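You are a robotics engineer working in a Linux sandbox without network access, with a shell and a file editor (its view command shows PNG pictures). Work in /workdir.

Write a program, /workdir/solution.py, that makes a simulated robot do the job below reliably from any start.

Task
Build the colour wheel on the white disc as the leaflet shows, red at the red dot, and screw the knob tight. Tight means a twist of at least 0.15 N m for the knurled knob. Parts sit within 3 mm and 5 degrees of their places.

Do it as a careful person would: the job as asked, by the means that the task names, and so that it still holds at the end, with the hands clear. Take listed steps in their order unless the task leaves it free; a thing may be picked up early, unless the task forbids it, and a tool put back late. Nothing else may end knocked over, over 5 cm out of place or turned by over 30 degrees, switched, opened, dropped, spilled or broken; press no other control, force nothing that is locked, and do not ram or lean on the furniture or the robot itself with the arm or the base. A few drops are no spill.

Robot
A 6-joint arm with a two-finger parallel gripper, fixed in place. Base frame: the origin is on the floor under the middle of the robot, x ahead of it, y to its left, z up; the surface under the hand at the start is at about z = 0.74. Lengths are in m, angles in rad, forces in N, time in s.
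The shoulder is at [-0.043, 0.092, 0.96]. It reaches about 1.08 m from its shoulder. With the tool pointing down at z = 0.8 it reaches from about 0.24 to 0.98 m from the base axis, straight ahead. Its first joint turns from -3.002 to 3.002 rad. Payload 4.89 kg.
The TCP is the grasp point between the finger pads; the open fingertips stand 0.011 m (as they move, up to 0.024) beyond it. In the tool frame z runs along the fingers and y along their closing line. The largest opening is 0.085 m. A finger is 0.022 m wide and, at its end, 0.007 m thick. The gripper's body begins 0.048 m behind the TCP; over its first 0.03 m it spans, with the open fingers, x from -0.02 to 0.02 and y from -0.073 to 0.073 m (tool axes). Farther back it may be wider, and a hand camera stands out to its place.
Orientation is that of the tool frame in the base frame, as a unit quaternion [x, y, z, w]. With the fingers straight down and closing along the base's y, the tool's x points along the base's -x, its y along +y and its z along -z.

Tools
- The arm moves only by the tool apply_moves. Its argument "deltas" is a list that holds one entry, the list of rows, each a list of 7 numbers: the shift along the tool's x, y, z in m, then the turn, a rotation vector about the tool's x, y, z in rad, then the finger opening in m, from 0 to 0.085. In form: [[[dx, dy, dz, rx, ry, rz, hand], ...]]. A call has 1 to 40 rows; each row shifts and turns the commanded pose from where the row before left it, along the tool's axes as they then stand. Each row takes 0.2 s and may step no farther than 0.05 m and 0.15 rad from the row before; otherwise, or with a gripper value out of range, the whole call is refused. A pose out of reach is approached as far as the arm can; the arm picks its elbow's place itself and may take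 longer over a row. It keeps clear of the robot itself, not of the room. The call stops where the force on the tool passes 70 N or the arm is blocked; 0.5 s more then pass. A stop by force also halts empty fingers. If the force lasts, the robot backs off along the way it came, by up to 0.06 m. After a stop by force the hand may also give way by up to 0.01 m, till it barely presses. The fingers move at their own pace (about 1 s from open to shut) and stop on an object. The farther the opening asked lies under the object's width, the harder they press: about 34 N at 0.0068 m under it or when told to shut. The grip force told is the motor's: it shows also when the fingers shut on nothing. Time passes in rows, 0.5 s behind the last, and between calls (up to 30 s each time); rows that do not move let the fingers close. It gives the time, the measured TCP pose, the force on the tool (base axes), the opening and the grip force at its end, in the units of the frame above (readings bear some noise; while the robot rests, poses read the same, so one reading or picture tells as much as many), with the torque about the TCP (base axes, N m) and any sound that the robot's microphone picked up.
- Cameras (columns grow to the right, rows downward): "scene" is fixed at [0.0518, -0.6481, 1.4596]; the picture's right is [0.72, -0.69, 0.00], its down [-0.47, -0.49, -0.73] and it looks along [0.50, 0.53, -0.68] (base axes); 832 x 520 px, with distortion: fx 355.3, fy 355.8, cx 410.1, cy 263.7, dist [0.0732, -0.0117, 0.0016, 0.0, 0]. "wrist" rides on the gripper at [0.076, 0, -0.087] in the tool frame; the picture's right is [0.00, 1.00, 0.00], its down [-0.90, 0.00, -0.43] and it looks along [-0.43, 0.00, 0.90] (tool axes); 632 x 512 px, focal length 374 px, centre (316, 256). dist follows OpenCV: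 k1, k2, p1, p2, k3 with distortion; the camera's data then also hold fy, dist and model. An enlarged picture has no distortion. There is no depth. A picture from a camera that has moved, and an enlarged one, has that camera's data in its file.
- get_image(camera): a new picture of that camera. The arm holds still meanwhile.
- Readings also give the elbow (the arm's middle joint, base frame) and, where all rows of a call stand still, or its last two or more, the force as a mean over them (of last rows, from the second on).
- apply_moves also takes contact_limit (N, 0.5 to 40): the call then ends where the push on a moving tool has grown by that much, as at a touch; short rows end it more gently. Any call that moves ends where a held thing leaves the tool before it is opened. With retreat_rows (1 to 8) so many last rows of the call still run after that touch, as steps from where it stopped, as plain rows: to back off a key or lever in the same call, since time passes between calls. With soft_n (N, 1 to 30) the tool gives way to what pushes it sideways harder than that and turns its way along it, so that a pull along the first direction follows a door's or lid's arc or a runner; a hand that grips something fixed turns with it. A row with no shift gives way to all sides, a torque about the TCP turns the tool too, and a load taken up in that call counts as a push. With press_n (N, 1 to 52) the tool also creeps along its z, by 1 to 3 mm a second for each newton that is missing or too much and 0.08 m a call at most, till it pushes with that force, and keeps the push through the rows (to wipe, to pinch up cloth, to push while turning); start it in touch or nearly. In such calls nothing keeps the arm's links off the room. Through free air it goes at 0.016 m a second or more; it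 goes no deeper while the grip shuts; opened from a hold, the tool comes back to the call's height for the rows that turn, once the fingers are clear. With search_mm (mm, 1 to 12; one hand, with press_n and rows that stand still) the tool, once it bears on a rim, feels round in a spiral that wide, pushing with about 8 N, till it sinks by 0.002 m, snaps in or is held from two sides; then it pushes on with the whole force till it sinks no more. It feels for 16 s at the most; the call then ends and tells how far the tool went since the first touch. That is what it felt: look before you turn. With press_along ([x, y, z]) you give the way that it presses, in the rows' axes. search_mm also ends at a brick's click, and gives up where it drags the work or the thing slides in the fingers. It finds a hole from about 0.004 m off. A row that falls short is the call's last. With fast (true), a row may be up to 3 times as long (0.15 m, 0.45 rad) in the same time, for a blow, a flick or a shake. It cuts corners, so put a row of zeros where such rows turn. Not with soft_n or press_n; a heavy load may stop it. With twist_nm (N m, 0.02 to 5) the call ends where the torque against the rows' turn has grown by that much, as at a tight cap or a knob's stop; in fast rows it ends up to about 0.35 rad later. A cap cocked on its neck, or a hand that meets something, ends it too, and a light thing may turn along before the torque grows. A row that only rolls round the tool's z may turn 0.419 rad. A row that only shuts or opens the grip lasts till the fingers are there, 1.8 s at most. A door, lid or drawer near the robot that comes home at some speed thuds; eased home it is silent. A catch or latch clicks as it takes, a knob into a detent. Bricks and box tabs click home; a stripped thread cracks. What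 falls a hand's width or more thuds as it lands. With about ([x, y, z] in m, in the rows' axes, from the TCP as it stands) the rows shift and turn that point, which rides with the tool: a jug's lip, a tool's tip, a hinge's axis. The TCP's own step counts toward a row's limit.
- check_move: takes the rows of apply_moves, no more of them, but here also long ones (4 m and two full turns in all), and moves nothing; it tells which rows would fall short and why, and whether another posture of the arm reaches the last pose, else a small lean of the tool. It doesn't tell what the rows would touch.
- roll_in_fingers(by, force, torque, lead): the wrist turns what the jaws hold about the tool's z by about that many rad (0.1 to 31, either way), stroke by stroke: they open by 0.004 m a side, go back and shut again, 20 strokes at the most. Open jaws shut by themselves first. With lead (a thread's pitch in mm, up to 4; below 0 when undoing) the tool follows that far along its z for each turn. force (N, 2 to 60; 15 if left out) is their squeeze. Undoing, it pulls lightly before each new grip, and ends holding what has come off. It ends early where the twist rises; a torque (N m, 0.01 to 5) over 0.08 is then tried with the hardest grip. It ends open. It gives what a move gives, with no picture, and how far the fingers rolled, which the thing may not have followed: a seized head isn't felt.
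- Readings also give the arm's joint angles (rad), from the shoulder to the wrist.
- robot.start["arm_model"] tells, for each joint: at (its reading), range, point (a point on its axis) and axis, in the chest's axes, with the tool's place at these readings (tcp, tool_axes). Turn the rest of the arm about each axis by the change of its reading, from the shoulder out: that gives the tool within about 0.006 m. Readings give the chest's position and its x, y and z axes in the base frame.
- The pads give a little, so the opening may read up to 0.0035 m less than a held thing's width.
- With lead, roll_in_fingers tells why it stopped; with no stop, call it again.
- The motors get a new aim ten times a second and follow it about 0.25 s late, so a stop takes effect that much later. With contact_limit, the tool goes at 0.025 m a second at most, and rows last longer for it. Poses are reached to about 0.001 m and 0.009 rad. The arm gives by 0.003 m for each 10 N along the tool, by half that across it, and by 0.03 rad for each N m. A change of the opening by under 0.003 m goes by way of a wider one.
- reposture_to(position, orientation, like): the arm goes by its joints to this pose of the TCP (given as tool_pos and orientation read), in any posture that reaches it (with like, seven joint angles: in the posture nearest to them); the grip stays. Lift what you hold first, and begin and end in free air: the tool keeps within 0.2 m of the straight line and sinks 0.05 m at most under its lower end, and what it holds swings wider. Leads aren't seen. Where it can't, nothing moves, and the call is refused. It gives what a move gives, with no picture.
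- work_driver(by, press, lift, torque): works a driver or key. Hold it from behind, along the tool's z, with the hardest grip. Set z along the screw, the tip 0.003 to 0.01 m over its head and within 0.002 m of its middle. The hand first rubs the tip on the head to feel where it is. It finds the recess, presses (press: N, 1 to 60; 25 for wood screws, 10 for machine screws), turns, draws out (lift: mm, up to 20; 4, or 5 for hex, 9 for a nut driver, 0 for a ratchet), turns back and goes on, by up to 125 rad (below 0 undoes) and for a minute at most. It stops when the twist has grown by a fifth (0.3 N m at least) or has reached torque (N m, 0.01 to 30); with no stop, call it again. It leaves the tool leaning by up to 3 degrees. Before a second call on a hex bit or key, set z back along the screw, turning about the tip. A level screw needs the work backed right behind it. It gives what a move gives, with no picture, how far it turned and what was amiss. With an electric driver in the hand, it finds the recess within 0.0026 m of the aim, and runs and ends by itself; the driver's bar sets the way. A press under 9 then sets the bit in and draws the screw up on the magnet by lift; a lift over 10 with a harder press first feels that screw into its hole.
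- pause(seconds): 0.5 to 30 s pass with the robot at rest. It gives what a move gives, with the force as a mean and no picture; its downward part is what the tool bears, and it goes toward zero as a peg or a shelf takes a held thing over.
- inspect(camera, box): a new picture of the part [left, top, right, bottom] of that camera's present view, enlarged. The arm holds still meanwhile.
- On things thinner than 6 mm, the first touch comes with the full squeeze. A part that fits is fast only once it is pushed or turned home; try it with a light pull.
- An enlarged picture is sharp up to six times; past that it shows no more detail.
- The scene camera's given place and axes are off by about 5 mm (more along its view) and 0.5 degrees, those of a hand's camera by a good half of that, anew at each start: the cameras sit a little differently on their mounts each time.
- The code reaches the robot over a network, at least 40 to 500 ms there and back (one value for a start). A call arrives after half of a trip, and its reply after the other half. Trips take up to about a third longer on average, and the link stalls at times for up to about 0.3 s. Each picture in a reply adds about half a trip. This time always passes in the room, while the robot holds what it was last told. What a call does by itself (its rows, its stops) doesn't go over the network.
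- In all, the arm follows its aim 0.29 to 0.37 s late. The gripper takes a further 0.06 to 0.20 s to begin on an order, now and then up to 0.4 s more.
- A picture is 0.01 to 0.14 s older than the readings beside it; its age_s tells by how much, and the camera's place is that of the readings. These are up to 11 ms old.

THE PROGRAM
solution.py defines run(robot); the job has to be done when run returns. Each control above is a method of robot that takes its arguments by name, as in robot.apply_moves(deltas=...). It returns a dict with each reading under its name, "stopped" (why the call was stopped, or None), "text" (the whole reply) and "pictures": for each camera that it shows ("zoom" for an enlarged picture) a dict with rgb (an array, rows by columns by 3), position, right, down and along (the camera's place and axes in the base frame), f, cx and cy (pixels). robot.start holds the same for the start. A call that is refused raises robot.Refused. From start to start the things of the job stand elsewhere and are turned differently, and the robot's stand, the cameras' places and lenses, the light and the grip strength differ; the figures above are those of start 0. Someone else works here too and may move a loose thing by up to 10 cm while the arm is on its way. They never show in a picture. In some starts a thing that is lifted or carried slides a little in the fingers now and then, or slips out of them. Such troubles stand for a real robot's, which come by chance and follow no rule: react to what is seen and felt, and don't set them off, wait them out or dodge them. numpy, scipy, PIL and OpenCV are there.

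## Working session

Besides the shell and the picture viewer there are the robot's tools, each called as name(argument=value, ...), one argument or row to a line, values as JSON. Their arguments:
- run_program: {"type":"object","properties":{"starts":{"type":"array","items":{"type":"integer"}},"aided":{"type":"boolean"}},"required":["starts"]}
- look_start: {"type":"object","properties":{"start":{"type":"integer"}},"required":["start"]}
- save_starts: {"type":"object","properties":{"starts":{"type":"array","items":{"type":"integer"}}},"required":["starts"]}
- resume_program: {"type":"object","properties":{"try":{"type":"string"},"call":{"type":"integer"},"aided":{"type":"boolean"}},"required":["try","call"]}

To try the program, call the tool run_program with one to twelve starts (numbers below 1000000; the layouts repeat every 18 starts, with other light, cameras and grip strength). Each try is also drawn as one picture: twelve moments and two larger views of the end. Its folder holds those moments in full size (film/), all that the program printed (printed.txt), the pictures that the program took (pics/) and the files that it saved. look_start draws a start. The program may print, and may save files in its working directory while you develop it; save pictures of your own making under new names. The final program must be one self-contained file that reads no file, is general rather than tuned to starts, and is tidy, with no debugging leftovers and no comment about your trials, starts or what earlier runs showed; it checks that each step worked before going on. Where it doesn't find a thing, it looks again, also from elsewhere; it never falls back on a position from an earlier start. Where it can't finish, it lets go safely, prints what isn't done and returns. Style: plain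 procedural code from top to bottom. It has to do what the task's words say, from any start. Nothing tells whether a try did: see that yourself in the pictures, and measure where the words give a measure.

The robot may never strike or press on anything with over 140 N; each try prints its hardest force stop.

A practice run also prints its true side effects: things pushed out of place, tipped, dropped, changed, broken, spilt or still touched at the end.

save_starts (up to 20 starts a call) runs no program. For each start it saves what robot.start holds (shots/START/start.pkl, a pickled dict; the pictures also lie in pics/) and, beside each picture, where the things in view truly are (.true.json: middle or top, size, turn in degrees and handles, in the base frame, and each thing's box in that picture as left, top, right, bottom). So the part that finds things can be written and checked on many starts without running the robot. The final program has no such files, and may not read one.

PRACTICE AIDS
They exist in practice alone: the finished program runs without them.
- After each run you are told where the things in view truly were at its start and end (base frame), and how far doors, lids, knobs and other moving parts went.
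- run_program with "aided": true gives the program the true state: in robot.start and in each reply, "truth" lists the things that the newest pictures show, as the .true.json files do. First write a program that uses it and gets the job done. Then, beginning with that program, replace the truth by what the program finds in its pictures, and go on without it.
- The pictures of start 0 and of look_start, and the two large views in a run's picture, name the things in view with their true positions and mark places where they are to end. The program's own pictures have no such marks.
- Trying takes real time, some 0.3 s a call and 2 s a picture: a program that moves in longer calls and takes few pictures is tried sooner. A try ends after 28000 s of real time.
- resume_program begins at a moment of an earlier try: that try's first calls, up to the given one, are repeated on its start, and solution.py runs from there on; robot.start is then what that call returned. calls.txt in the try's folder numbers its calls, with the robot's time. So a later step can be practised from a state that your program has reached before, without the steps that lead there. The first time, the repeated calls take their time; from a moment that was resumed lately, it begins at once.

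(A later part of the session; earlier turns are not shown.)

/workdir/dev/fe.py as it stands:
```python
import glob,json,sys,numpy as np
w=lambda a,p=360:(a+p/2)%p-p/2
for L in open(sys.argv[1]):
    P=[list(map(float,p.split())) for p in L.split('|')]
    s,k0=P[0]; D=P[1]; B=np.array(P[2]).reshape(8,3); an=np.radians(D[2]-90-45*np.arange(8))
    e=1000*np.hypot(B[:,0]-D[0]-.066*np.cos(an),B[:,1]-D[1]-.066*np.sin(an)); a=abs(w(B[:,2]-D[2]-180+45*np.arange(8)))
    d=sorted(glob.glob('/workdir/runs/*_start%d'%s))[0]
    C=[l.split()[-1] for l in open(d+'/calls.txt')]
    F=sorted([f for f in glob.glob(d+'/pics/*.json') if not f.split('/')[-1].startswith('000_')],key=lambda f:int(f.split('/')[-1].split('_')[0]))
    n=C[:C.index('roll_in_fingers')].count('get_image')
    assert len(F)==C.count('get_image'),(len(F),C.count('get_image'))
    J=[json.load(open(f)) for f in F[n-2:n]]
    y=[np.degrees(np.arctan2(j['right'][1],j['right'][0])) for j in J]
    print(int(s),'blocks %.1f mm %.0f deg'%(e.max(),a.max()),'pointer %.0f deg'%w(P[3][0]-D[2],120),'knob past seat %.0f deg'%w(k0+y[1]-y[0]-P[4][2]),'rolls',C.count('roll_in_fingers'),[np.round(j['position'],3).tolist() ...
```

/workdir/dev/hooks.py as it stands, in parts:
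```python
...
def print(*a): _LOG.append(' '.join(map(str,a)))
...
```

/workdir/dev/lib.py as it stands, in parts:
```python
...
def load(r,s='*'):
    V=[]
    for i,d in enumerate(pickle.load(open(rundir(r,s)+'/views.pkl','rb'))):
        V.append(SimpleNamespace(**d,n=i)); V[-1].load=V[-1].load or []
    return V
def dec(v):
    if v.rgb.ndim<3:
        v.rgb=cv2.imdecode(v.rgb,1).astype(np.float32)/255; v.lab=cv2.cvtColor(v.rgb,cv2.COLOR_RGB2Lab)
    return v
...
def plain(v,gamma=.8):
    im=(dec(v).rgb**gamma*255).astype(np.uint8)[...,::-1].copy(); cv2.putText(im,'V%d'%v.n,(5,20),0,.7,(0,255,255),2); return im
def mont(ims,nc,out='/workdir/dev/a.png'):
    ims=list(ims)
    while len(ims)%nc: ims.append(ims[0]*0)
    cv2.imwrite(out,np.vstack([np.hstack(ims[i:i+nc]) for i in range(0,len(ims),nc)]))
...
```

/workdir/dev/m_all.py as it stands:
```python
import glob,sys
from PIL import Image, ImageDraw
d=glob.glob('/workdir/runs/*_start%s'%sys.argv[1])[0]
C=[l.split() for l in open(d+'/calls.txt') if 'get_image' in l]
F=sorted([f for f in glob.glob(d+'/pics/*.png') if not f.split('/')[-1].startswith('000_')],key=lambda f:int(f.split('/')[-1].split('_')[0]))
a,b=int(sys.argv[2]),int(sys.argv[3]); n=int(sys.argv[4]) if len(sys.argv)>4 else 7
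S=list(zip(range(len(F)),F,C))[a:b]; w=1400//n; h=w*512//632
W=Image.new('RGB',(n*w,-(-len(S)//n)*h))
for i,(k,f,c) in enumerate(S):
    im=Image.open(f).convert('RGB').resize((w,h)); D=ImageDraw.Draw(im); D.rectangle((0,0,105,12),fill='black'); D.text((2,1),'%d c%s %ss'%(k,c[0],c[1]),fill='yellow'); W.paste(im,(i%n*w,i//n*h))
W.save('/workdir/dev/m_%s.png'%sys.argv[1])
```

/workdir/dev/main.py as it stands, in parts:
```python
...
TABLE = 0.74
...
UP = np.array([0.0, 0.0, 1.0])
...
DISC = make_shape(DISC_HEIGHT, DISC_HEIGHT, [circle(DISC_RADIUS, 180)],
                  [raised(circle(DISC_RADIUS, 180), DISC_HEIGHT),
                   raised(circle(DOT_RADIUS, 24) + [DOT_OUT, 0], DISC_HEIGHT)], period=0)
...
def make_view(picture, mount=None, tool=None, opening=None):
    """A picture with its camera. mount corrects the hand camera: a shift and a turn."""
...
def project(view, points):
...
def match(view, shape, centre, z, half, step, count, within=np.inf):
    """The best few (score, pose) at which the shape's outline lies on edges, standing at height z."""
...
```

View /workdir/runs/044_start2011/film.png

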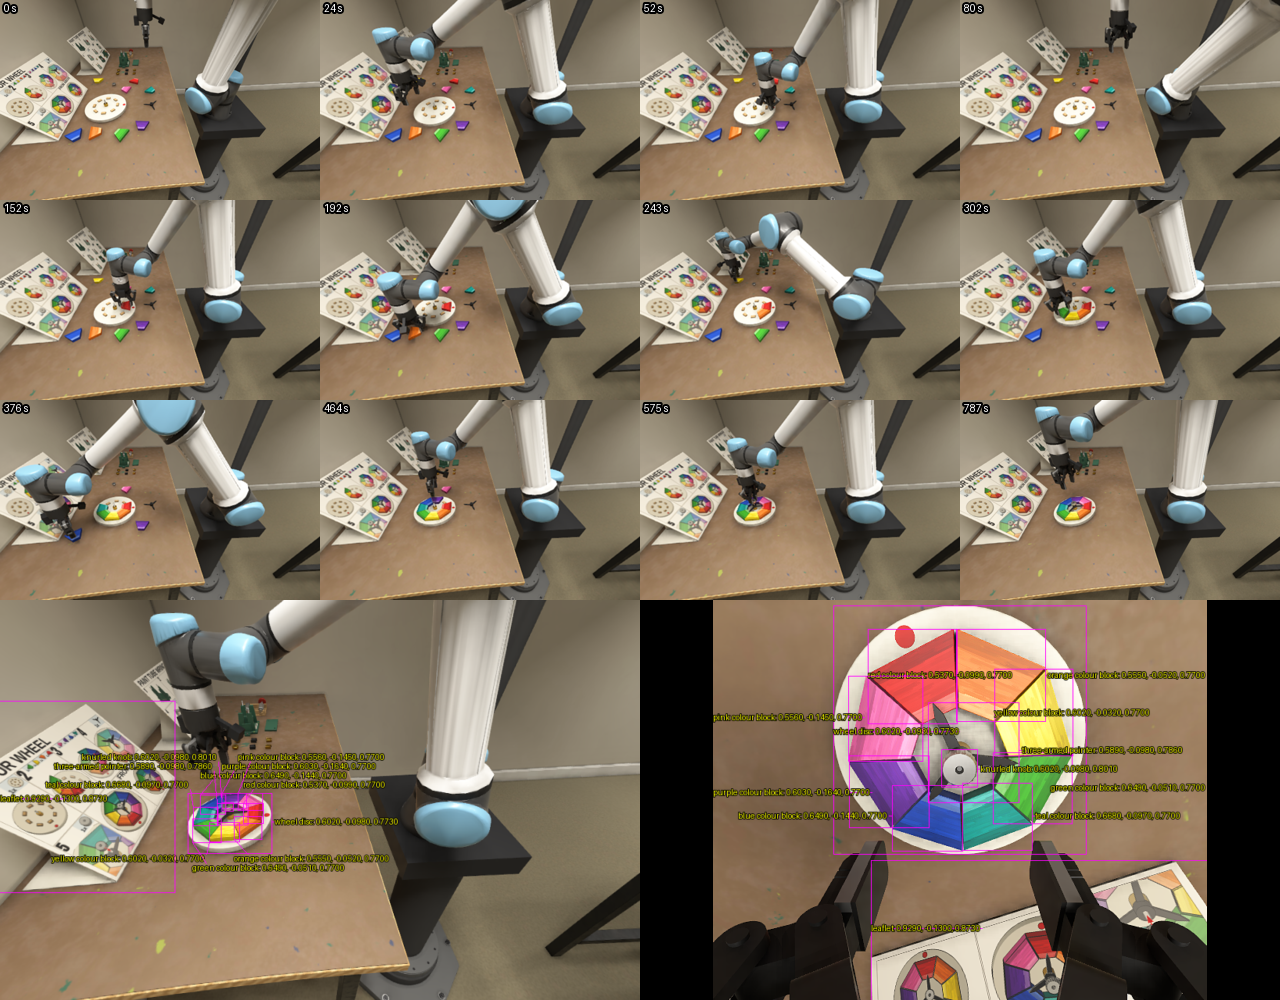

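```bash
cd /workdir; python3 dev/m_all.py 2011 0 12 4; python3 - <<'E'
exec(open('/workdir/dev/main.py').read())
import json,glob
from PIL import Image
F=sorted([f for f in glob.glob('/workdir/runs/044_start2011/pics/*_wrist.png')])[1:9]
for f in F:
    j=json.load(open(f[:-4]+'.json')); j['rgb']=np.array(Image.open(f).convert('RGB'))
    v=make_view(j)
    s,p=match(v,DISC,(0.63,-0.11),TABLE,0.28,0.002,1)[0]
    print(f[-13:],round(s,2),p[:2,3].round(3),'camera',np.round(j['position'],3))
E
cat runs/044_start2010/calls.txt | grep -n roll_in | head -2; grep -c get_image runs/044_start2010/calls.txt
```

```text
003_wrist.png 0.88 [ 0.662 -0.132] camera [ 0.563 -0.082  1.077]
011_wrist.png 0.83 [ 0.602 -0.098] camera [ 0.704 -0.016  0.951]
014_wrist.png 0.46 [ 0.604 -0.098] camera [ 0.611 -0.033  0.97 ]
016_wrist.png 0.39 [ 0.604 -0.098] camera [ 0.584 -0.172  0.973]
019_wrist.png 0.68 [ 0.604 -0.096] camera [ 0.626 -0.248  0.952]
022_wrist.png 0.7 [ 0.604 -0.098] camera [ 0.564 -0.086  1.079]
024_wrist.png 0.91 [ 0.602 -0.098] camera [ 0.663 -0.025  1.081]
032_wrist.png 0.79 [ 0.602 -0.098] camera [0.641 0.016 0.951]
290:290 720.3 s roll_in_fingers
291:291 783.5 s roll_in_fingers
54
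```

View /workdir/dev/m_2011.png

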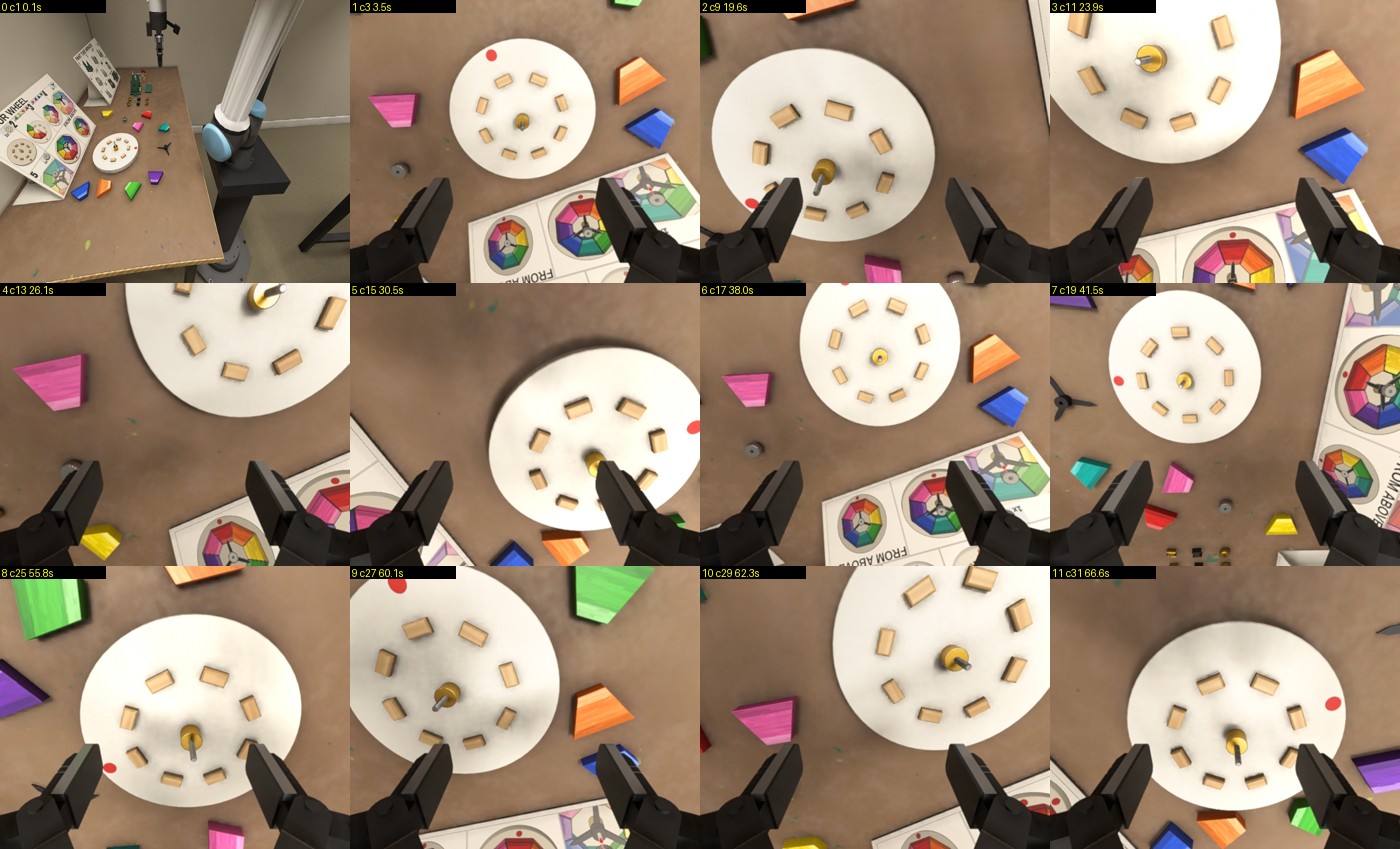

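```bash
cd /workdir; python3 dev/m_all.py 2010 39 54 5; sed -n 235,302p runs/044_start2010/calls.txt | tr '\n' ';'
```

```text
235 540.6 s get_image;236 545.5 s apply_moves;237 545.8 s get_image;238 547.7 s apply_moves;239 548.0 s get_image;240 550.5 s apply_moves;241 552.6 s apply_moves;242 555.0 s apply_moves;243 557.3 s apply_moves;244 560.0 s apply_moves;245 561.9 s apply_moves;246 564.0 s apply_moves;247 567.1 s apply_moves;248 570.6 s apply_moves;249 572.1 s apply_moves;250 574.3 s apply_moves;251 576.0 s apply_moves;252 576.3 s get_image;253 580.5 s apply_moves;254 580.7 s get_image;255 583.3 s apply_moves;256 585.5 s apply_moves;257 587.8 s apply_moves;258 589.9 s apply_moves;259 592.6 s apply_moves;260 594.3 s apply_moves;261 596.1 s apply_moves;262 599.4 s apply_moves;263 600.9 s apply_moves;264 601.2 s get_image;265 605.3 s apply_moves;266 607.5 s apply_moves;267 609.6 s apply_moves;268 613.7 s apply_moves;269 613.9 s get_image;270 616.3 s apply_moves;271 617.9 s apply_moves;272 619.8 s apply_moves;273 620.0 s get_image;274 623.5 s apply_moves;275 625.1 s apply_moves;276 625.4 s get_image;277 627.8 s apply_moves;278 629.9 s apply_moves;279 632.0 s apply_moves;280 634.7 s apply_moves;281 636.4 s apply_moves;282 638.0 s apply_moves;283 642.3 s apply_moves;284 643.9 s apply_moves;285 644.1 s get_image;286 648.4 s apply_moves;287 650.4 s apply_moves;288 653.0 s apply_moves;289 654.7 s apply_moves;290 720.3 s roll_in_fingers;291 783.5 s roll_in_fingers;292 818.6 s roll_in_fingers;293 831.5 s roll_in_fingers;294 845.6 s roll_in_fingers;295 847.1 s apply_moves;296 849.4 s apply_moves;297 852.4 s apply_moves;298 853.9 s apply_moves;299 855.3 s apply_moves;300 855.5 s get_image;301 858.5 s apply_moves;302 860.0 s apply_moves;
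```

View /workdir/dev/m_2010.png

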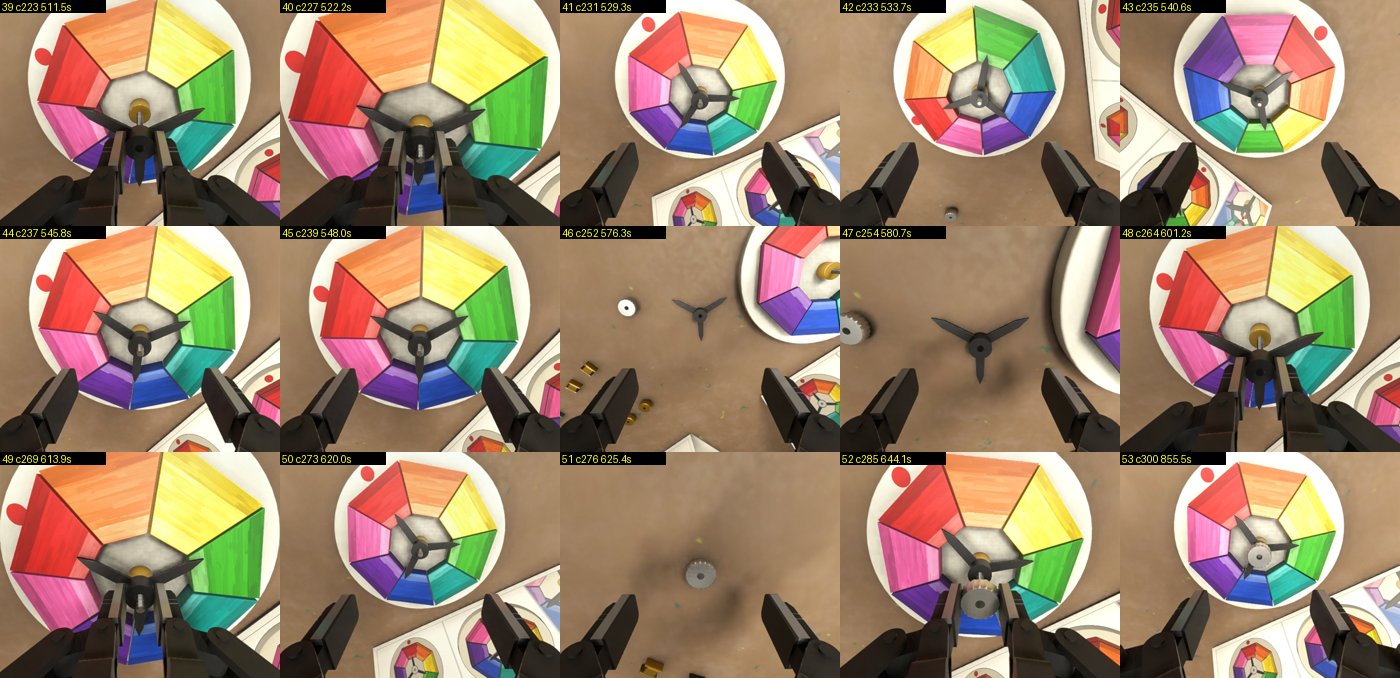

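```bash
cd /workdir; cat > dev/ends44.txt <<'E'
2000 94 | .645 .396 -41 | .601 .347 138 .579 .392 94 .595 .44 49 .641 .462 3 .688 .446 -42 .711 .401 -86 .694 .353 -132 .649 .331 -176 | 79 | .645 .396 89
2001 162 | .778 .479 134 | .825 .525 -46 .844 .478 -91 .824 .431 -136 .777 .413 179 .731 .433 134 .712 .48 89 .732 .526 44 .779 .545 -1 | 14 | .778 .479 166
2002 148 | .663 .339 -46 | .616 .293 134 .597 .34 89 .617 .386 45 .664 .405 0 .711 .385 -46 .729 .338 -90 .709 .292 -136 .663 .273 180 | -45 | .663 .339 144
2003 180 | .746 .342 -50 | .695 .3 130 .68 .348 85 .703 .393 40 .751 .408 -5 .796 .384 -50 .811 .336 -95 .788 .291 -140 .739 .276 175 | 70 | .746 .342 180
2004 -114 | .792 .378 46 | .84 .333 -134 .794 .312 -179 .747 .331 136 .726 .377 91 .745 .424 46 .791 .444 1 .838 .426 -44 .858 .38 -89 | -74 | .792 .378 -119
2005 -37 | .735 .34 -45 | .688 .293 135 .669 .34 89 .688 .386 45 .735 .406 0 .782 .386 -45 .801 .339 -90 .781 .293 -135 .734 .274 180 | -45 | .735 .34 -50
2006 37 | .685 -.223 -83 | .619 -.231 97 .633 -.182 52 .676 -.158 7 .725 -.171 -38 .75 -.215 -83 .737 -.264 -127 .693 -.288 -173 .644 -.275 142 | 157 | .685 -.223 14
2007 9 | .301 .787 -3 | .297 .721 177 .252 .743 132 .235 .79 87 .257 .836 42 .304 .853 -3 .35 .831 -48 .366 .783 -93 .345 .738 -138 | -123 | .301 .787 -8
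2008 149 | .781 .477 -44 | .735 .43 135 .715 .477 91 .733 .523 46 .78 .543 1 .827 .524 -45 .846 .478 -89 .828 .431 -135 .781 .411 -179 | -165 | .781 .477 153
2009 -176 | .691 -.182 -91 | .625 -.181 90 .645 -.135 45 .691 -.116 0 .738 -.136 -46 .757 -.183 -90 .737 -.229 -136 .69 -.248 179 .644 -.228 135 | 29 | .691 -.182 -164
2010 -5 | .346 .718 4 | .351 .652 -176 .303 .668 138 .281 .713 94 .297 .761 49 .342 .784 4 .39 .767 -41 .412 .722 -86 .396 .674 -131 | -117 | .346 .718 -2
2011 -42 | .602 -.098 -89 | .537 -.099 90 .555 -.052 45 .602 -.032 1 .649 -.051 -44 .668 -.097 -90 .649 -.144 -135 .603 -.164 -179 .556 -.145 136 | -89 | .602 -.098 -65
E
python3 dev/fe.py dev/ends44.txt | cut -c1-90; cat dev/lib.py; cat dev/hooks.py; cat dev/ev.sh
```

```text
2000 blocks 1.1 mm 1 deg pointer 0 deg knob past seat 25 deg rolls 5 [[0.374, 0.232, 0.893
2001 blocks 0.5 mm 0 deg pointer 0 deg knob past seat 20 deg rolls 5 [[0.649, 0.273, 0.892
2002 blocks 1.2 mm 1 deg pointer 1 deg knob past seat 19 deg rolls 5 [[0.652, 0.091, 0.892
2003 blocks 1.3 mm 0 deg pointer 0 deg knob past seat 19 deg rolls 5 [[0.575, 0.197, 0.894
2004 blocks 1.0 mm 0 deg pointer 0 deg knob past seat 22 deg rolls 5 [[0.74, 0.13, 0.892],
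2005 blocks 1.0 mm 1 deg pointer 0 deg knob past seat 27 deg rolls 5 [[0.789, 0.093, 0.893
2006 blocks 1.1 mm 1 deg pointer 0 deg knob past seat 20 deg rolls 5 [[0.444, -0.122, 0.89
2007 blocks 1.1 mm 0 deg pointer 0 deg knob past seat 24 deg rolls 5 [[0.465, 0.659, 0.894
2008 blocks 1.2 mm 1 deg pointer -1 deg knob past seat 22 deg rolls 5 [[0.752, 0.255, 0.89
2009 blocks 1.2 mm 1 deg pointer 0 deg knob past seat 16 deg rolls 5 [[0.428, -0.294, 0.89
2010 blocks 1.1 mm 1 deg pointer -1 deg knob past seat 21 deg rolls 5 [[0.524, 0.515, 0.89
2011 blocks 1.2 mm 1 deg pointer 0 deg knob past seat 24 deg rolls 5 [[0.592, -0.346, 0.89
exec(open('/workdir/dev/main.py').read())
import pickle,time,glob,sys
def rundir(r,s='*'): return sorted(glob.glob('/workdir/runs/%03d_start%s'%(int(r),s)))[0]
def load(r,s='*'):
    V=[]
    for i,d in enumerate(pickle.load(open(rundir(r,s)+'/views.pkl','rb'))):
        V.append(SimpleNamespace(**d,n=i)); V[-1].load=V[-1].load or []
    return V
def dec(v):
    if v.rgb.ndim<3:
        v.rgb=cv2.imdecode(v.rgb,1).astype(np.float32)/255; v.lab=cv2.cvtColor(v.rgb,cv2.COLOR_RGB2Lab)
    return v
def jobof(v): return SimpleNamespace(table=TABLE,fitted=v.fitted,disc=v.disc,leaflet=getattr(v,'leaflet',None) or SimpleNamespace(frame=flat_pose(5,5,0),width=.4),failed=[],loose=v.loose,holding=v.holding,grip=v.grip,tool=v.tool,mount=v.mount)
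def overlay(v,shape,pose,of_load=False,covers=(),sc=3,reach=0.0008,size=None,gamma=.7):
    dec(v); mask=unhidden(v,of_load)
    pts,n,t,ok=find_edges(v,shape,pose,mask,reach)
    px=project(v,transform(pose,pts))
    im=cv2.resize((v.rgb**gamma*255).astype(np.uint8)[...,::-1],None,fx=sc,fy=sc,interpolation=cv2.INTER_CUBIC)
    f=lambda p:tuple(((p+.5)*sc-.5).round().astype(int).tolist())
    for a,b,o in zip(px,t,ok):
        cv2.circle(im,f(a),2,(0,255,0) if o else (0,0,255),-1)
        if o: cv2.line(im,f(a),f(b),(0,255,255),1)
    if size:
        c=f(project(v,transform(pose,np.array([0,0,shape.level])))); im=cv2.getRectSubPix(im,size,c)
    cv2.putText(im,'V%d'%v.n,(5,20),0,.7,(255,255,255),2)
    return im
def plain(v,gamma=.8):
    im=(dec(v).rgb**gamma*255).astype(np.uint8)[...,::-1].copy(); cv2.putText(im,'V%d'%v.n,(5,20),0,.7,(0,255,255),2); return im
def mont(ims,nc,out='/workdir/dev/a.png'):
    ims=list(ims)
    while len(ims)%nc: ims.append(ims[0]*0)
    cv2.imwrite(out,np.vstack([np.hstack(ims[i:i+nc]) for i in range(0,len(ims),nc)]))
def allv(sh): return np.vstack(sh.loops+sh.solids)
def collect(v,sh,P,reach,covers=(),of_load=False):
    pts,n,t,ok=find_edges(v,sh,P,unhidden(v,of_load),reach)
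    A=allv(sh); segs=[];o=0
    for l in sh.loops:
        segs+=[(o+i,o+(i+1)%len(l)) for i in range(len(l))]; o+=len(l)
    for s in sh.solids:
        h=cv2.convexHull(project(v,transform(P,s)).astype(np.float32),returnPoints=False)[:,0]
        segs+=[(o+h[i],o+h[(i+1)%len(h)]) for i in range(len(h))]; o+=len(s)
    segs=np.array(segs); a=A[segs[:,0]]; d=A[segs[:,1]]-a
    pts,n,t=pts[ok],n[ok],t[ok]
    u=np.clip(((pts[:,None]-a)*d).sum(-1)/(d*d).sum(-1),0,1); dist=np.linalg.norm(a+u[...,None]*d-pts[:,None],axis=-1); j=dist.argmin(1)
    return segs[j],u[np.arange(len(j)),j],n,t
def fit_model(mk,g0,items,reach=.0015):
    # items: (view,pose,of_load)
    ng=len(g0); x=np.zeros(ng+3*len(items))
    def po(x,i): return items[i][1]@flat_pose(x[ng+3*i]*1e-3,x[ng+3*i+1]*1e-3,0,x[ng+3*i+2]*1e-2)
    for r in (reach,reach*.6,reach*.6):
        sh=mk(g0+x[:ng]*1e-3)
        E=[collect(v,sh,po(x,i),r,(),ol) for i,(v,p,ol) in enumerate(items)]
        def res(x):
            A0=allv(mk(g0+x[:ng]*1e-3)); out=[]
            for i,(sg,u,n,t) in enumerate(E):
                A=transform(po(x,i),A0); p=A[sg[:,0]]*(1-u[:,None])+A[sg[:,1]]*u[:,None]
                out.append(((project(items[i][0],p)-t)*n).sum(1))
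            return np.r_[np.concatenate(out),.2*x]
        x=least_squares(res,x,loss='cauchy',f_scale=.7,max_nfev=12).x
    return g0+x[:ng]*1e-3,[po(x,i) for i in range(len(items))],np.median(abs(res(x)))
def discshape(job):
    loops, solids = list(DISC.loops), [BOSS] * ("pointer" not in job.fitted)
    solids += [transform(seat_in_disc(name), PEG) for name in HUES if name not in job.fitted]
    for name, place in job.fitted.items():
        loops += [transform(place, loop) for loop in SHAPES[name].loops]
        solids += bodies(name, place)
    return make_shape(DISC_HEIGHT, DISC_HEIGHT, [], loops, solids)
def resid(v,shape,P,reach=.0006,of_load=False,sc=1.5):
    pts,n,t,ok=find_edges(v,shape,P,unhidden(v,of_load),reach); px=project(v,transform(P,pts))
    im=cv2.resize(plain(v),None,fx=sc,fy=sc)
    for a,b,o in zip(px,t,ok):
        f=lambda p:tuple(((p+.5)*sc-.5).round().astype(int).tolist())
        if o: cv2.line(im,f(a),f(a+(b-a)*10),(0,0,0),1)
        cv2.circle(im,f(a),2,(0,255,0) if o and np.linalg.norm(a-b)<max(.8,pixels_for(v,P,.0005)) else (0,0,255),-1)
    return im


# ======== development hooks
import pickle as _pk, time as _time
_L=[]; _J=[None]
import builtins as _b
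_LOG=[]
def print(*a): _LOG.append(' '.join(map(str,a)))
def _fmt(v):
    if isinstance(v,np.ndarray) and v.shape==(4,4): return '<%.1f %.1f %.1f y%.1f t%.1f>'%(*(v[:3,3]*1000),np.degrees(yaw_of(v)),np.degrees(tilt_of(v)))
    if isinstance(v,np.ndarray): return str(np.round(v,4)) if v.size<9 else 'arr'
    if isinstance(v,(float,np.floating)): return '%.4f'%v
    if isinstance(v,(tuple,list)): return '('+', '.join(_fmt(a) for a in v)+')'
    if isinstance(v,dict): return '{'+', '.join(k+':'+_fmt(a) for k,a in v.items())+'}'
    if isinstance(v,SimpleNamespace): return 'V%d'%v.n if hasattr(v,'n') else ('leaflet '+_fmt(vars(v)) if hasattr(v,'frame') else '.')
    return str(v)[:150]
_depth=[0]
def _trace(name,pre=False):
    f=globals()[name]
    def g(*a,**k):
        if pre: print('  '*_depth[0]+'>',name,_fmt([x for x in a if isinstance(x,(str,float))]),'t=%.0f'%_J[0].reply['time'] if _J[0] else '')
        _depth[0]+=1
        try: r=f(*a,**k)
        finally: _depth[0]-=1
        if not pre or r is not None: print('  '*_depth[0]+name,_fmt([x for x in a if isinstance(x,(str,float))]),'=',_fmt(r))
        return r
    globals()[name]=g
for _n in 'calibrate survey fit_part pick_up put_in lay_down locate find_disc tighten press'.split(): _trace(_n,True)
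for _n in 'disc_in parts_in find_leaflet fallen_part plan_grip free_spot touch_down'.split(): _trace(_n)
_note=note
def note(job,reply):
    _J[0]=job; r=_note(job,reply)
    extra=[l[:90] for l in reply['text'].split('\n') if not l.startswith(('time','tool_pos','orient','ft_','mean force','width','grasp_f','joint','elbow','chest','stopped in'))]
    if r or extra: print('  '*_depth[0]+'! t=%.0f'%reply['time'],_fmt(job.tool),'F',reply['ft_force'],'w',reply['width'],(r or '')[:110],extra)
    return r
_look=look
def look(job):
    v=_look(job); v.n=len(_L)
    _L.append(dict(rgb=cv2.imencode('.png',(v.rgb*255).round().astype(np.uint8))[1],**{k:getattr(v,k) for k in('tool','opening','camera','focal','centre','lens','load','white')},mount=job.mount.copy(),
        holding=job.holding,grip=None if job.grip is None else job.grip.copy(),disc=job.disc,fitted=dict(job.fitted),loose=dict(job.loose),leaflet=job.leaflet,truth=job.reply.get('truth')))
    return v
_fit=fit
def fit(views,shape,pose,*a,**k):
    p,ag=_fit(views,shape,pose,*a,**k)
    import sys; who=sys._getframe(1).f_code.co_name
    if who not in('parts_in','fallen_part','<genexpr>','measure'):
        d=np.linalg.inv(pose)@p
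        print('  '*_depth[0]+'fit',who,_fmt(views),_fmt(p),'d',np.round(d[:3,3]*1000,1),np.round(np.degrees(Rotation.from_matrix(d[:3,:3]).as_rotvec()),1),'ag %.2f'%ag, np.round(views[0].mount*1000,1) if k.get('calibrate') else '')
    return p,ag
_let_go=let_go
def let_go(job):
    print('  '*_depth[0]+'let_go',_fmt(np.linalg.inv(job.disc@seat_in_disc(job.holding))@job.tool@job.grip),job.reply['ft_force'],'tool tilt %.1f roll %.0f'%(np.degrees(tilt_of(job.tool)),np.degrees(roll_of(job.tool)))); _let_go(job)
_measure=measure
def measure(view,name,pose,of_load=False):
    p,ag=_measure(view,name,pose,of_load); d=np.linalg.inv(pose)@p
    print('  '*_depth[0]+'measure',name,_fmt(view),_fmt(p),'d',np.round(d[:3,3]*1000,1),np.round(np.degrees(Rotation.from_matrix(d[:3,:3]).as_rotvec()),1),'ag %.2f'%ag)
    return p,ag
_hover=hover
def hover(job,name,height):
    r=_hover(job,name,height)
    if not r: print('  '*_depth[0]+'hover FALSE', job.holding, _fmt(job.grip))
    return r
_sip=seen_in_place
def seen_in_place(job,name,view):
    r=_sip(job,name,view)
    if not r: print('  '*_depth[0]+'NOT seen_in_place',name)
    return r
_run=run
def run(robot):
    t0=_time.process_time()
    try: _run(robot)
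    finally:
        _pk.dump(_L,open('views.pkl','wb')); print('cpu %.0f'%(_time.process_time()-t0),'pictures',len(_L)); open('log.txt','w').write('\n'.join(_LOG)+'\n'); _b.print([l for l in _LOG if l.startswith(('stopped','the wheel'))])
_tighten=tighten
def tighten(job):
    real=job.robot
    class Spy:
        Refused=real.Refused
        def __getattr__(self,n): return getattr(real,n)
        def roll_in_fingers(self,**k):
            r=real.roll_in_fingers(**k)
            if r['stopped'] or k['by']<1:
                T={t['name']:t['yaw'] for t in real.get_image(camera='wrist').get('truth') or []}
                print('TIGHT',k['torque'],'reached' if r['stopped'] else 'not',T.get('knurled knob'),T.get('wheel disc'))
            return r
    job.robot=Spy()
    try: _tighten(job)
    finally: job.robot=real
_move=move
def move(job,*targets,**k):
    import sys
    a=job.aim.copy(); r=_move(job,*targets,**k)
    if sys._getframe(1).f_code.co_name=='carry' and targets:
        low=lambda t:(np.vstack(bodies(job.holding,t@job.grip))[:,2].min()-job.table)*1000
        print('  '*_depth[0]+'carry t=%.1f'%job.reply['time'],[(round(t[0,3]*1000),round(t[1,3]*1000),round(low(t))) for t in (a,*targets)],'end',_fmt(job.tool),'low %.1f'%low(job.tool),'F',job.reply['ft_force'])
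    return r
# events only: ev.sh RUN
for d in runs/$1_start*; do echo "== $d: $(grep -c . $d/log.txt) lines, $(tail -1 $d/calls.txt), $(tail -1 $d/log.txt)"; grep -v "^time:" $d/log.txt | grep "slipped\|did not\|does not\|FALSE\|NOT seen\|> locate\|> lay_down\|> press\|stopped:\|Trace\|Error\|fallen\|left the\|sound\|thud\|wheel is\|DROP\|> find_disc () t=[1-9]" | grep -v "torque asked" | sed 's/^ *//' | cut -c1-${2:-110} | tr '\n' ';'; echo; done
```

```bash
cd /workdir; for s in 45 46 47 48; do echo == $s; awk '/DROP knob/{p=1} p' runs/043_start$s/log.txt | grep -v "^ *fit \|carry\|parts_in" | cut -c1-150 | head -22; done; python3 dev/t29.py
```

```text
== 45
DROP knob V115 from 83 r=73 [0.37, 0.764, 0.786] tilt 0 [0.778, 0.794]
the knob part slipped out of the fingers
    hover FALSE None <-21.2 -67.8 167.2 y-116.3 t0.2>
  put_in (knob) = False
  > locate (knob) t=1628
    fallen_part (knob) = <370.3 765.2 778.7 y0.1 t1.6>
> fit_part (knob) t=1641
  > pick_up (knob) t=1641
    plan_grip (knob) = ((0, (0, 0), 1.0472, 0.0275, 0.0400, 0.0030, True), 0.0000, False)
    measure knob V119 <370.4 765.3 778.7 y0.1 t1.6> d [ 0.2  0.1 -0. ] [ 0.  0. -0.] ag 0.72
  pick_up (knob) = False
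  > lay_down () t=1686
    free_spot () = <487.6 755.3 765.8 y-167.7 t0.2>
    ! t=1693 <487.9 754.9 766.9 y-167.8 t0.4> F [0.6, 0.5, 2.1] w 0.027 stopped in row 11: the force on the tool changed by as much as was asked; the 
    let_go <23.5 188.9 -52.3 y45.6 t0.2> [0.6, 0.5, 2.1] tool tilt 0.4 roll 39
  > locate (knob) t=1696
> fit_part (knob) t=1703
  > pick_up (knob) t=1703
    plan_grip (knob) = ((0, (0, 0), 1.0472, 0.0275, 0.0400, 0.0030, True), 0.0000, True)
    measure knob V122 <487.7 755.4 739.8 y0.0 t0.0> d [0.4 0.2 0. ] [0. 0. 0.] ag 0.84
  pick_up (knob) = True
  > put_in (knob) t=1718
== 46
DROP knob V98 from 85 r=20 [0.789, 0.459, 0.776] tilt 90 [0.759, 0.792]
the knob part slipped out of the fingers
    hover FALSE None <-29.3 -31.2 175.6 y-155.0 t0.2>
  put_in (knob) = False
  > locate (knob) t=1396
    fallen_part (knob) = None
    fallen_part (knob) = None
    fallen_part (knob) = None
    fallen_part (knob) = None
    fallen_part (knob) = None
    fallen_part (knob) = None
    fallen_part (knob) = None
stopped: the knob part was not found; not done: knob
cpu 1071 pictures 120
== 47
DROP knob V108 from 84 r=51 [0.652, -0.215, 0.786] tilt 0 [0.778, 0.794]
the knob part slipped out of the fingers
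    hover FALSE None <-29.6 -60.7 167.8 y152.5 t0.4>
  put_in (knob) = False
  > locate (knob) t=1596
    fallen_part (knob) = <651.8 -214.7 778.4 y12.4 t1.0>
> fit_part (knob) t=1610
  > pick_up (knob) t=1610
    plan_grip (knob) = ((0, (0, 0), 5.2360, 0.0275, 0.0400, 0.0030, True), 0.0000, False)
    measure knob V112 <651.9 -214.5 778.4 y12.4 t1.0> d [0.1 0.2 0. ] [-0.  0. -0.] ag 0.79
  pick_up (knob) = False
  > lay_down () t=1659
    free_spot () = <556.9 -315.9 767.5 y160.0 t0.4>
    ! t=1666 <556.6 -315.5 768.0 y159.7 t0.4> F [0.6, 0.5, 0.4] w 0.0279 stopped in row 11: the force on the tool changed by as much as was asked; the
    let_go <133.1 134.3 -52.9 y-139.7 t0.2> [0.6, 0.5, 0.4] tool tilt 0.4 roll -25
  > locate (knob) t=1670
> fit_part (knob) t=1677
  > pick_up (knob) t=1677
    plan_grip (knob) = ((0, (0, 0), 5.2360, 0.0275, 0.0400, 0.0030, True), 0.0000, True)
    measure knob V115 <557.1 -315.2 739.8 y0.0 t0.0> d [-0.  -0.2  0. ] [0. 0. 0.] ag 0.91
  pick_up (knob) = True
  > put_in (knob) t=1696
== 48
DROP knob V98 from 83 r=43 [0.383, 0.697, 0.786] tilt 0 [0.778, 0.794]
the knob part slipped out of the fingers
    hover FALSE None <-18.1 -75.1 169.1 y-121.4 t0.2>
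  put_in (knob) = False
  > locate (knob) t=1398
    fallen_part (knob) = <382.3 697.0 778.9 y56.8 t1.2>
> fit_part (knob) t=1412
  > pick_up (knob) t=1412
    plan_grip (knob) = ((0, (0, 0), 5.7596, 0.0275, 0.0400, 0.0030, True), 0.0000, False)
    measure knob V102 <382.4 696.9 778.9 y56.8 t1.2> d [-0.  -0.2  0. ] [-0. -0. -0.] ag 0.88
  pick_up (knob) = False
  > lay_down () t=1461
    free_spot () = <517.1 644.9 766.8 y-123.7 t0.3>
    ! t=1468 <517.9 645.0 767.9 y-123.8 t0.6> F [0.0, 0.9, 0.5] w 0.0269 stopped in row 11: the force on the tool changed by as much as was asked; the
    let_go <85.8 166.0 -52.3 y172.6 t0.3> [0.0, 0.9, 0.5] tool tilt 0.6 roll -11
  > locate (knob) t=1472
> fit_part (knob) t=1476
  > pick_up (knob) t=1476
    plan_grip (knob) = ((0, (0, 0), 0.5236, 0.0275, 0.0400, 0.0030, True), 0.0000, True)
    measure knob V105 <518.2 645.3 740.0 y0.0 t0.0> d [0.1 0.1 0. ] [0. 0. 0.] ag 0.96
  pick_up (knob) = True
  > put_in (knob) t=1493
45 115 r=73 tilt 0 | pointer 0.38 err -2 | mean max 5.8 med 3.3 err -24 | share 0.29 err -29 floor 3.2
45 123 r=26 tilt 134 | pointer 0.35 err -2 | mean max 10.4 med 2.7 err 7 | share 0.50 err 2 floor 3.5
46 98 r=20 tilt 90 | pointer 0.37 err 2 | mean max 21.0 med 5.2 err -3 | share 0.74 err -3 floor 4.9
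47 108 r=51 tilt 0 | pointer 0.51 err 0 | mean max 7.0 med 3.0 err 9 | share 0.31 err 4 floor 3.4
47 116 r=30 tilt 131 | pointer 0.36 err 2 | mean max 10.9 med 3.6 err -5 | share 0.47 err -5 floor 4.2
48 98 r=43 tilt 0 | pointer 0.48 err 1 | mean max 13.1 med 3.6 err 0 | share 0.44 err 0 floor 4.3
48 106 r=67 tilt 0 | pointer 0.53 err 1 | mean max 7.7 med 3.5 err -13 | share 0.42 err -13 floor 4.4
27 99 r=83 tilt 0 | pointer 0.40 err -2 | mean max 6.7 med 3.3 err -26 | share 0.37 err -26 floor 3.6
27 106 r=69 tilt 0 | pointer 0.45 err -2 | mean max 5.0 med 3.3 err 107 | share 0.21 err 107 floor 3.5
28 88 r=49 tilt 0 | pointer 0.53 err 0 | mean max 6.1 med 2.9 err -3 | share 0.27 err -3 floor 3.5
28 95 r=83 tilt 0 | pointer 0.55 err 0 | mean max 6.1 med 3.1 err -14 | share 0.29 err -14 floor 3.2
28 102 r=50 tilt 0 | pointer 0.57 err 0 | mean max 4.9 med 3.1 err -14 | share 0.24 err -19 floor 3.3
29 97 r=105 tilt 90 | pointer 0.54 err 0 | mean max 7.5 med 3.1 err 12 | share 0.38 err 12 floor 4.0
```

```bash
cd /workdir; grep -h "DROP knob" runs/043_start*/log.txt; python3 - <<'E'
exec(open('/workdir/dev/lib.py').read())
ims=[]
for s,n in ((45,123),(46,98),(47,116)):
    V=load(43,s)
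    for v in V[n+1:n+4]:
        dec(v); c=project(v,v.disc[:3,3]+0.035*UP)
        ims.append(cv2.resize(cv2.getRectSubPix(plain(v),(150,150),tuple(map(float,c))),None,fx=2.2,fy=2.2,interpolation=cv2.INTER_CUBIC))
    print([t for t in v.truth if 'knob' in t['name']])
mont(ims,3)
E
```

```text
DROP knob V115 from 83 r=73 [0.37, 0.764, 0.786] tilt 0 [0.778, 0.794]
DROP knob V123 from 85 r=26 [0.325, 0.777, 0.777] tilt 134 [0.757, 0.797]
DROP knob V98 from 85 r=20 [0.789, 0.459, 0.776] tilt 90 [0.759, 0.792]
DROP knob V108 from 84 r=51 [0.652, -0.215, 0.786] tilt 0 [0.778, 0.794]
DROP knob V116 from 85 r=30 [0.668, -0.201, 0.778] tilt 131 [0.758, 0.798]
DROP knob V98 from 83 r=43 [0.383, 0.697, 0.786] tilt 0 [0.778, 0.794]
DROP knob V106 from 84 r=67 [0.408, 0.693, 0.786] tilt 0 [0.778, 0.794]
[{'name': 'knurled knob', 'centre': [0.325, 0.777, 0.777], 'size': [0.028, 0.028, 0.016], 'yaw': -175.0, 'tilt': 134, 'foot_top_z': [0.757, 0.797]}]
[{'name': 'knurled knob', 'centre': [0.789, 0.459, 0.776], 'size': [0.028, 0.028, 0.016], 'yaw': -179.0, 'tilt': 90, 'foot_top_z': [0.759, 0.792]}]
[{'name': 'knurled knob', 'centre': [0.668, -0.201, 0.778], 'size': [0.028, 0.028, 0.016], 'yaw': -19.0, 'tilt': 131, 'foot_top_z': [0.758, 0.798]}]
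```

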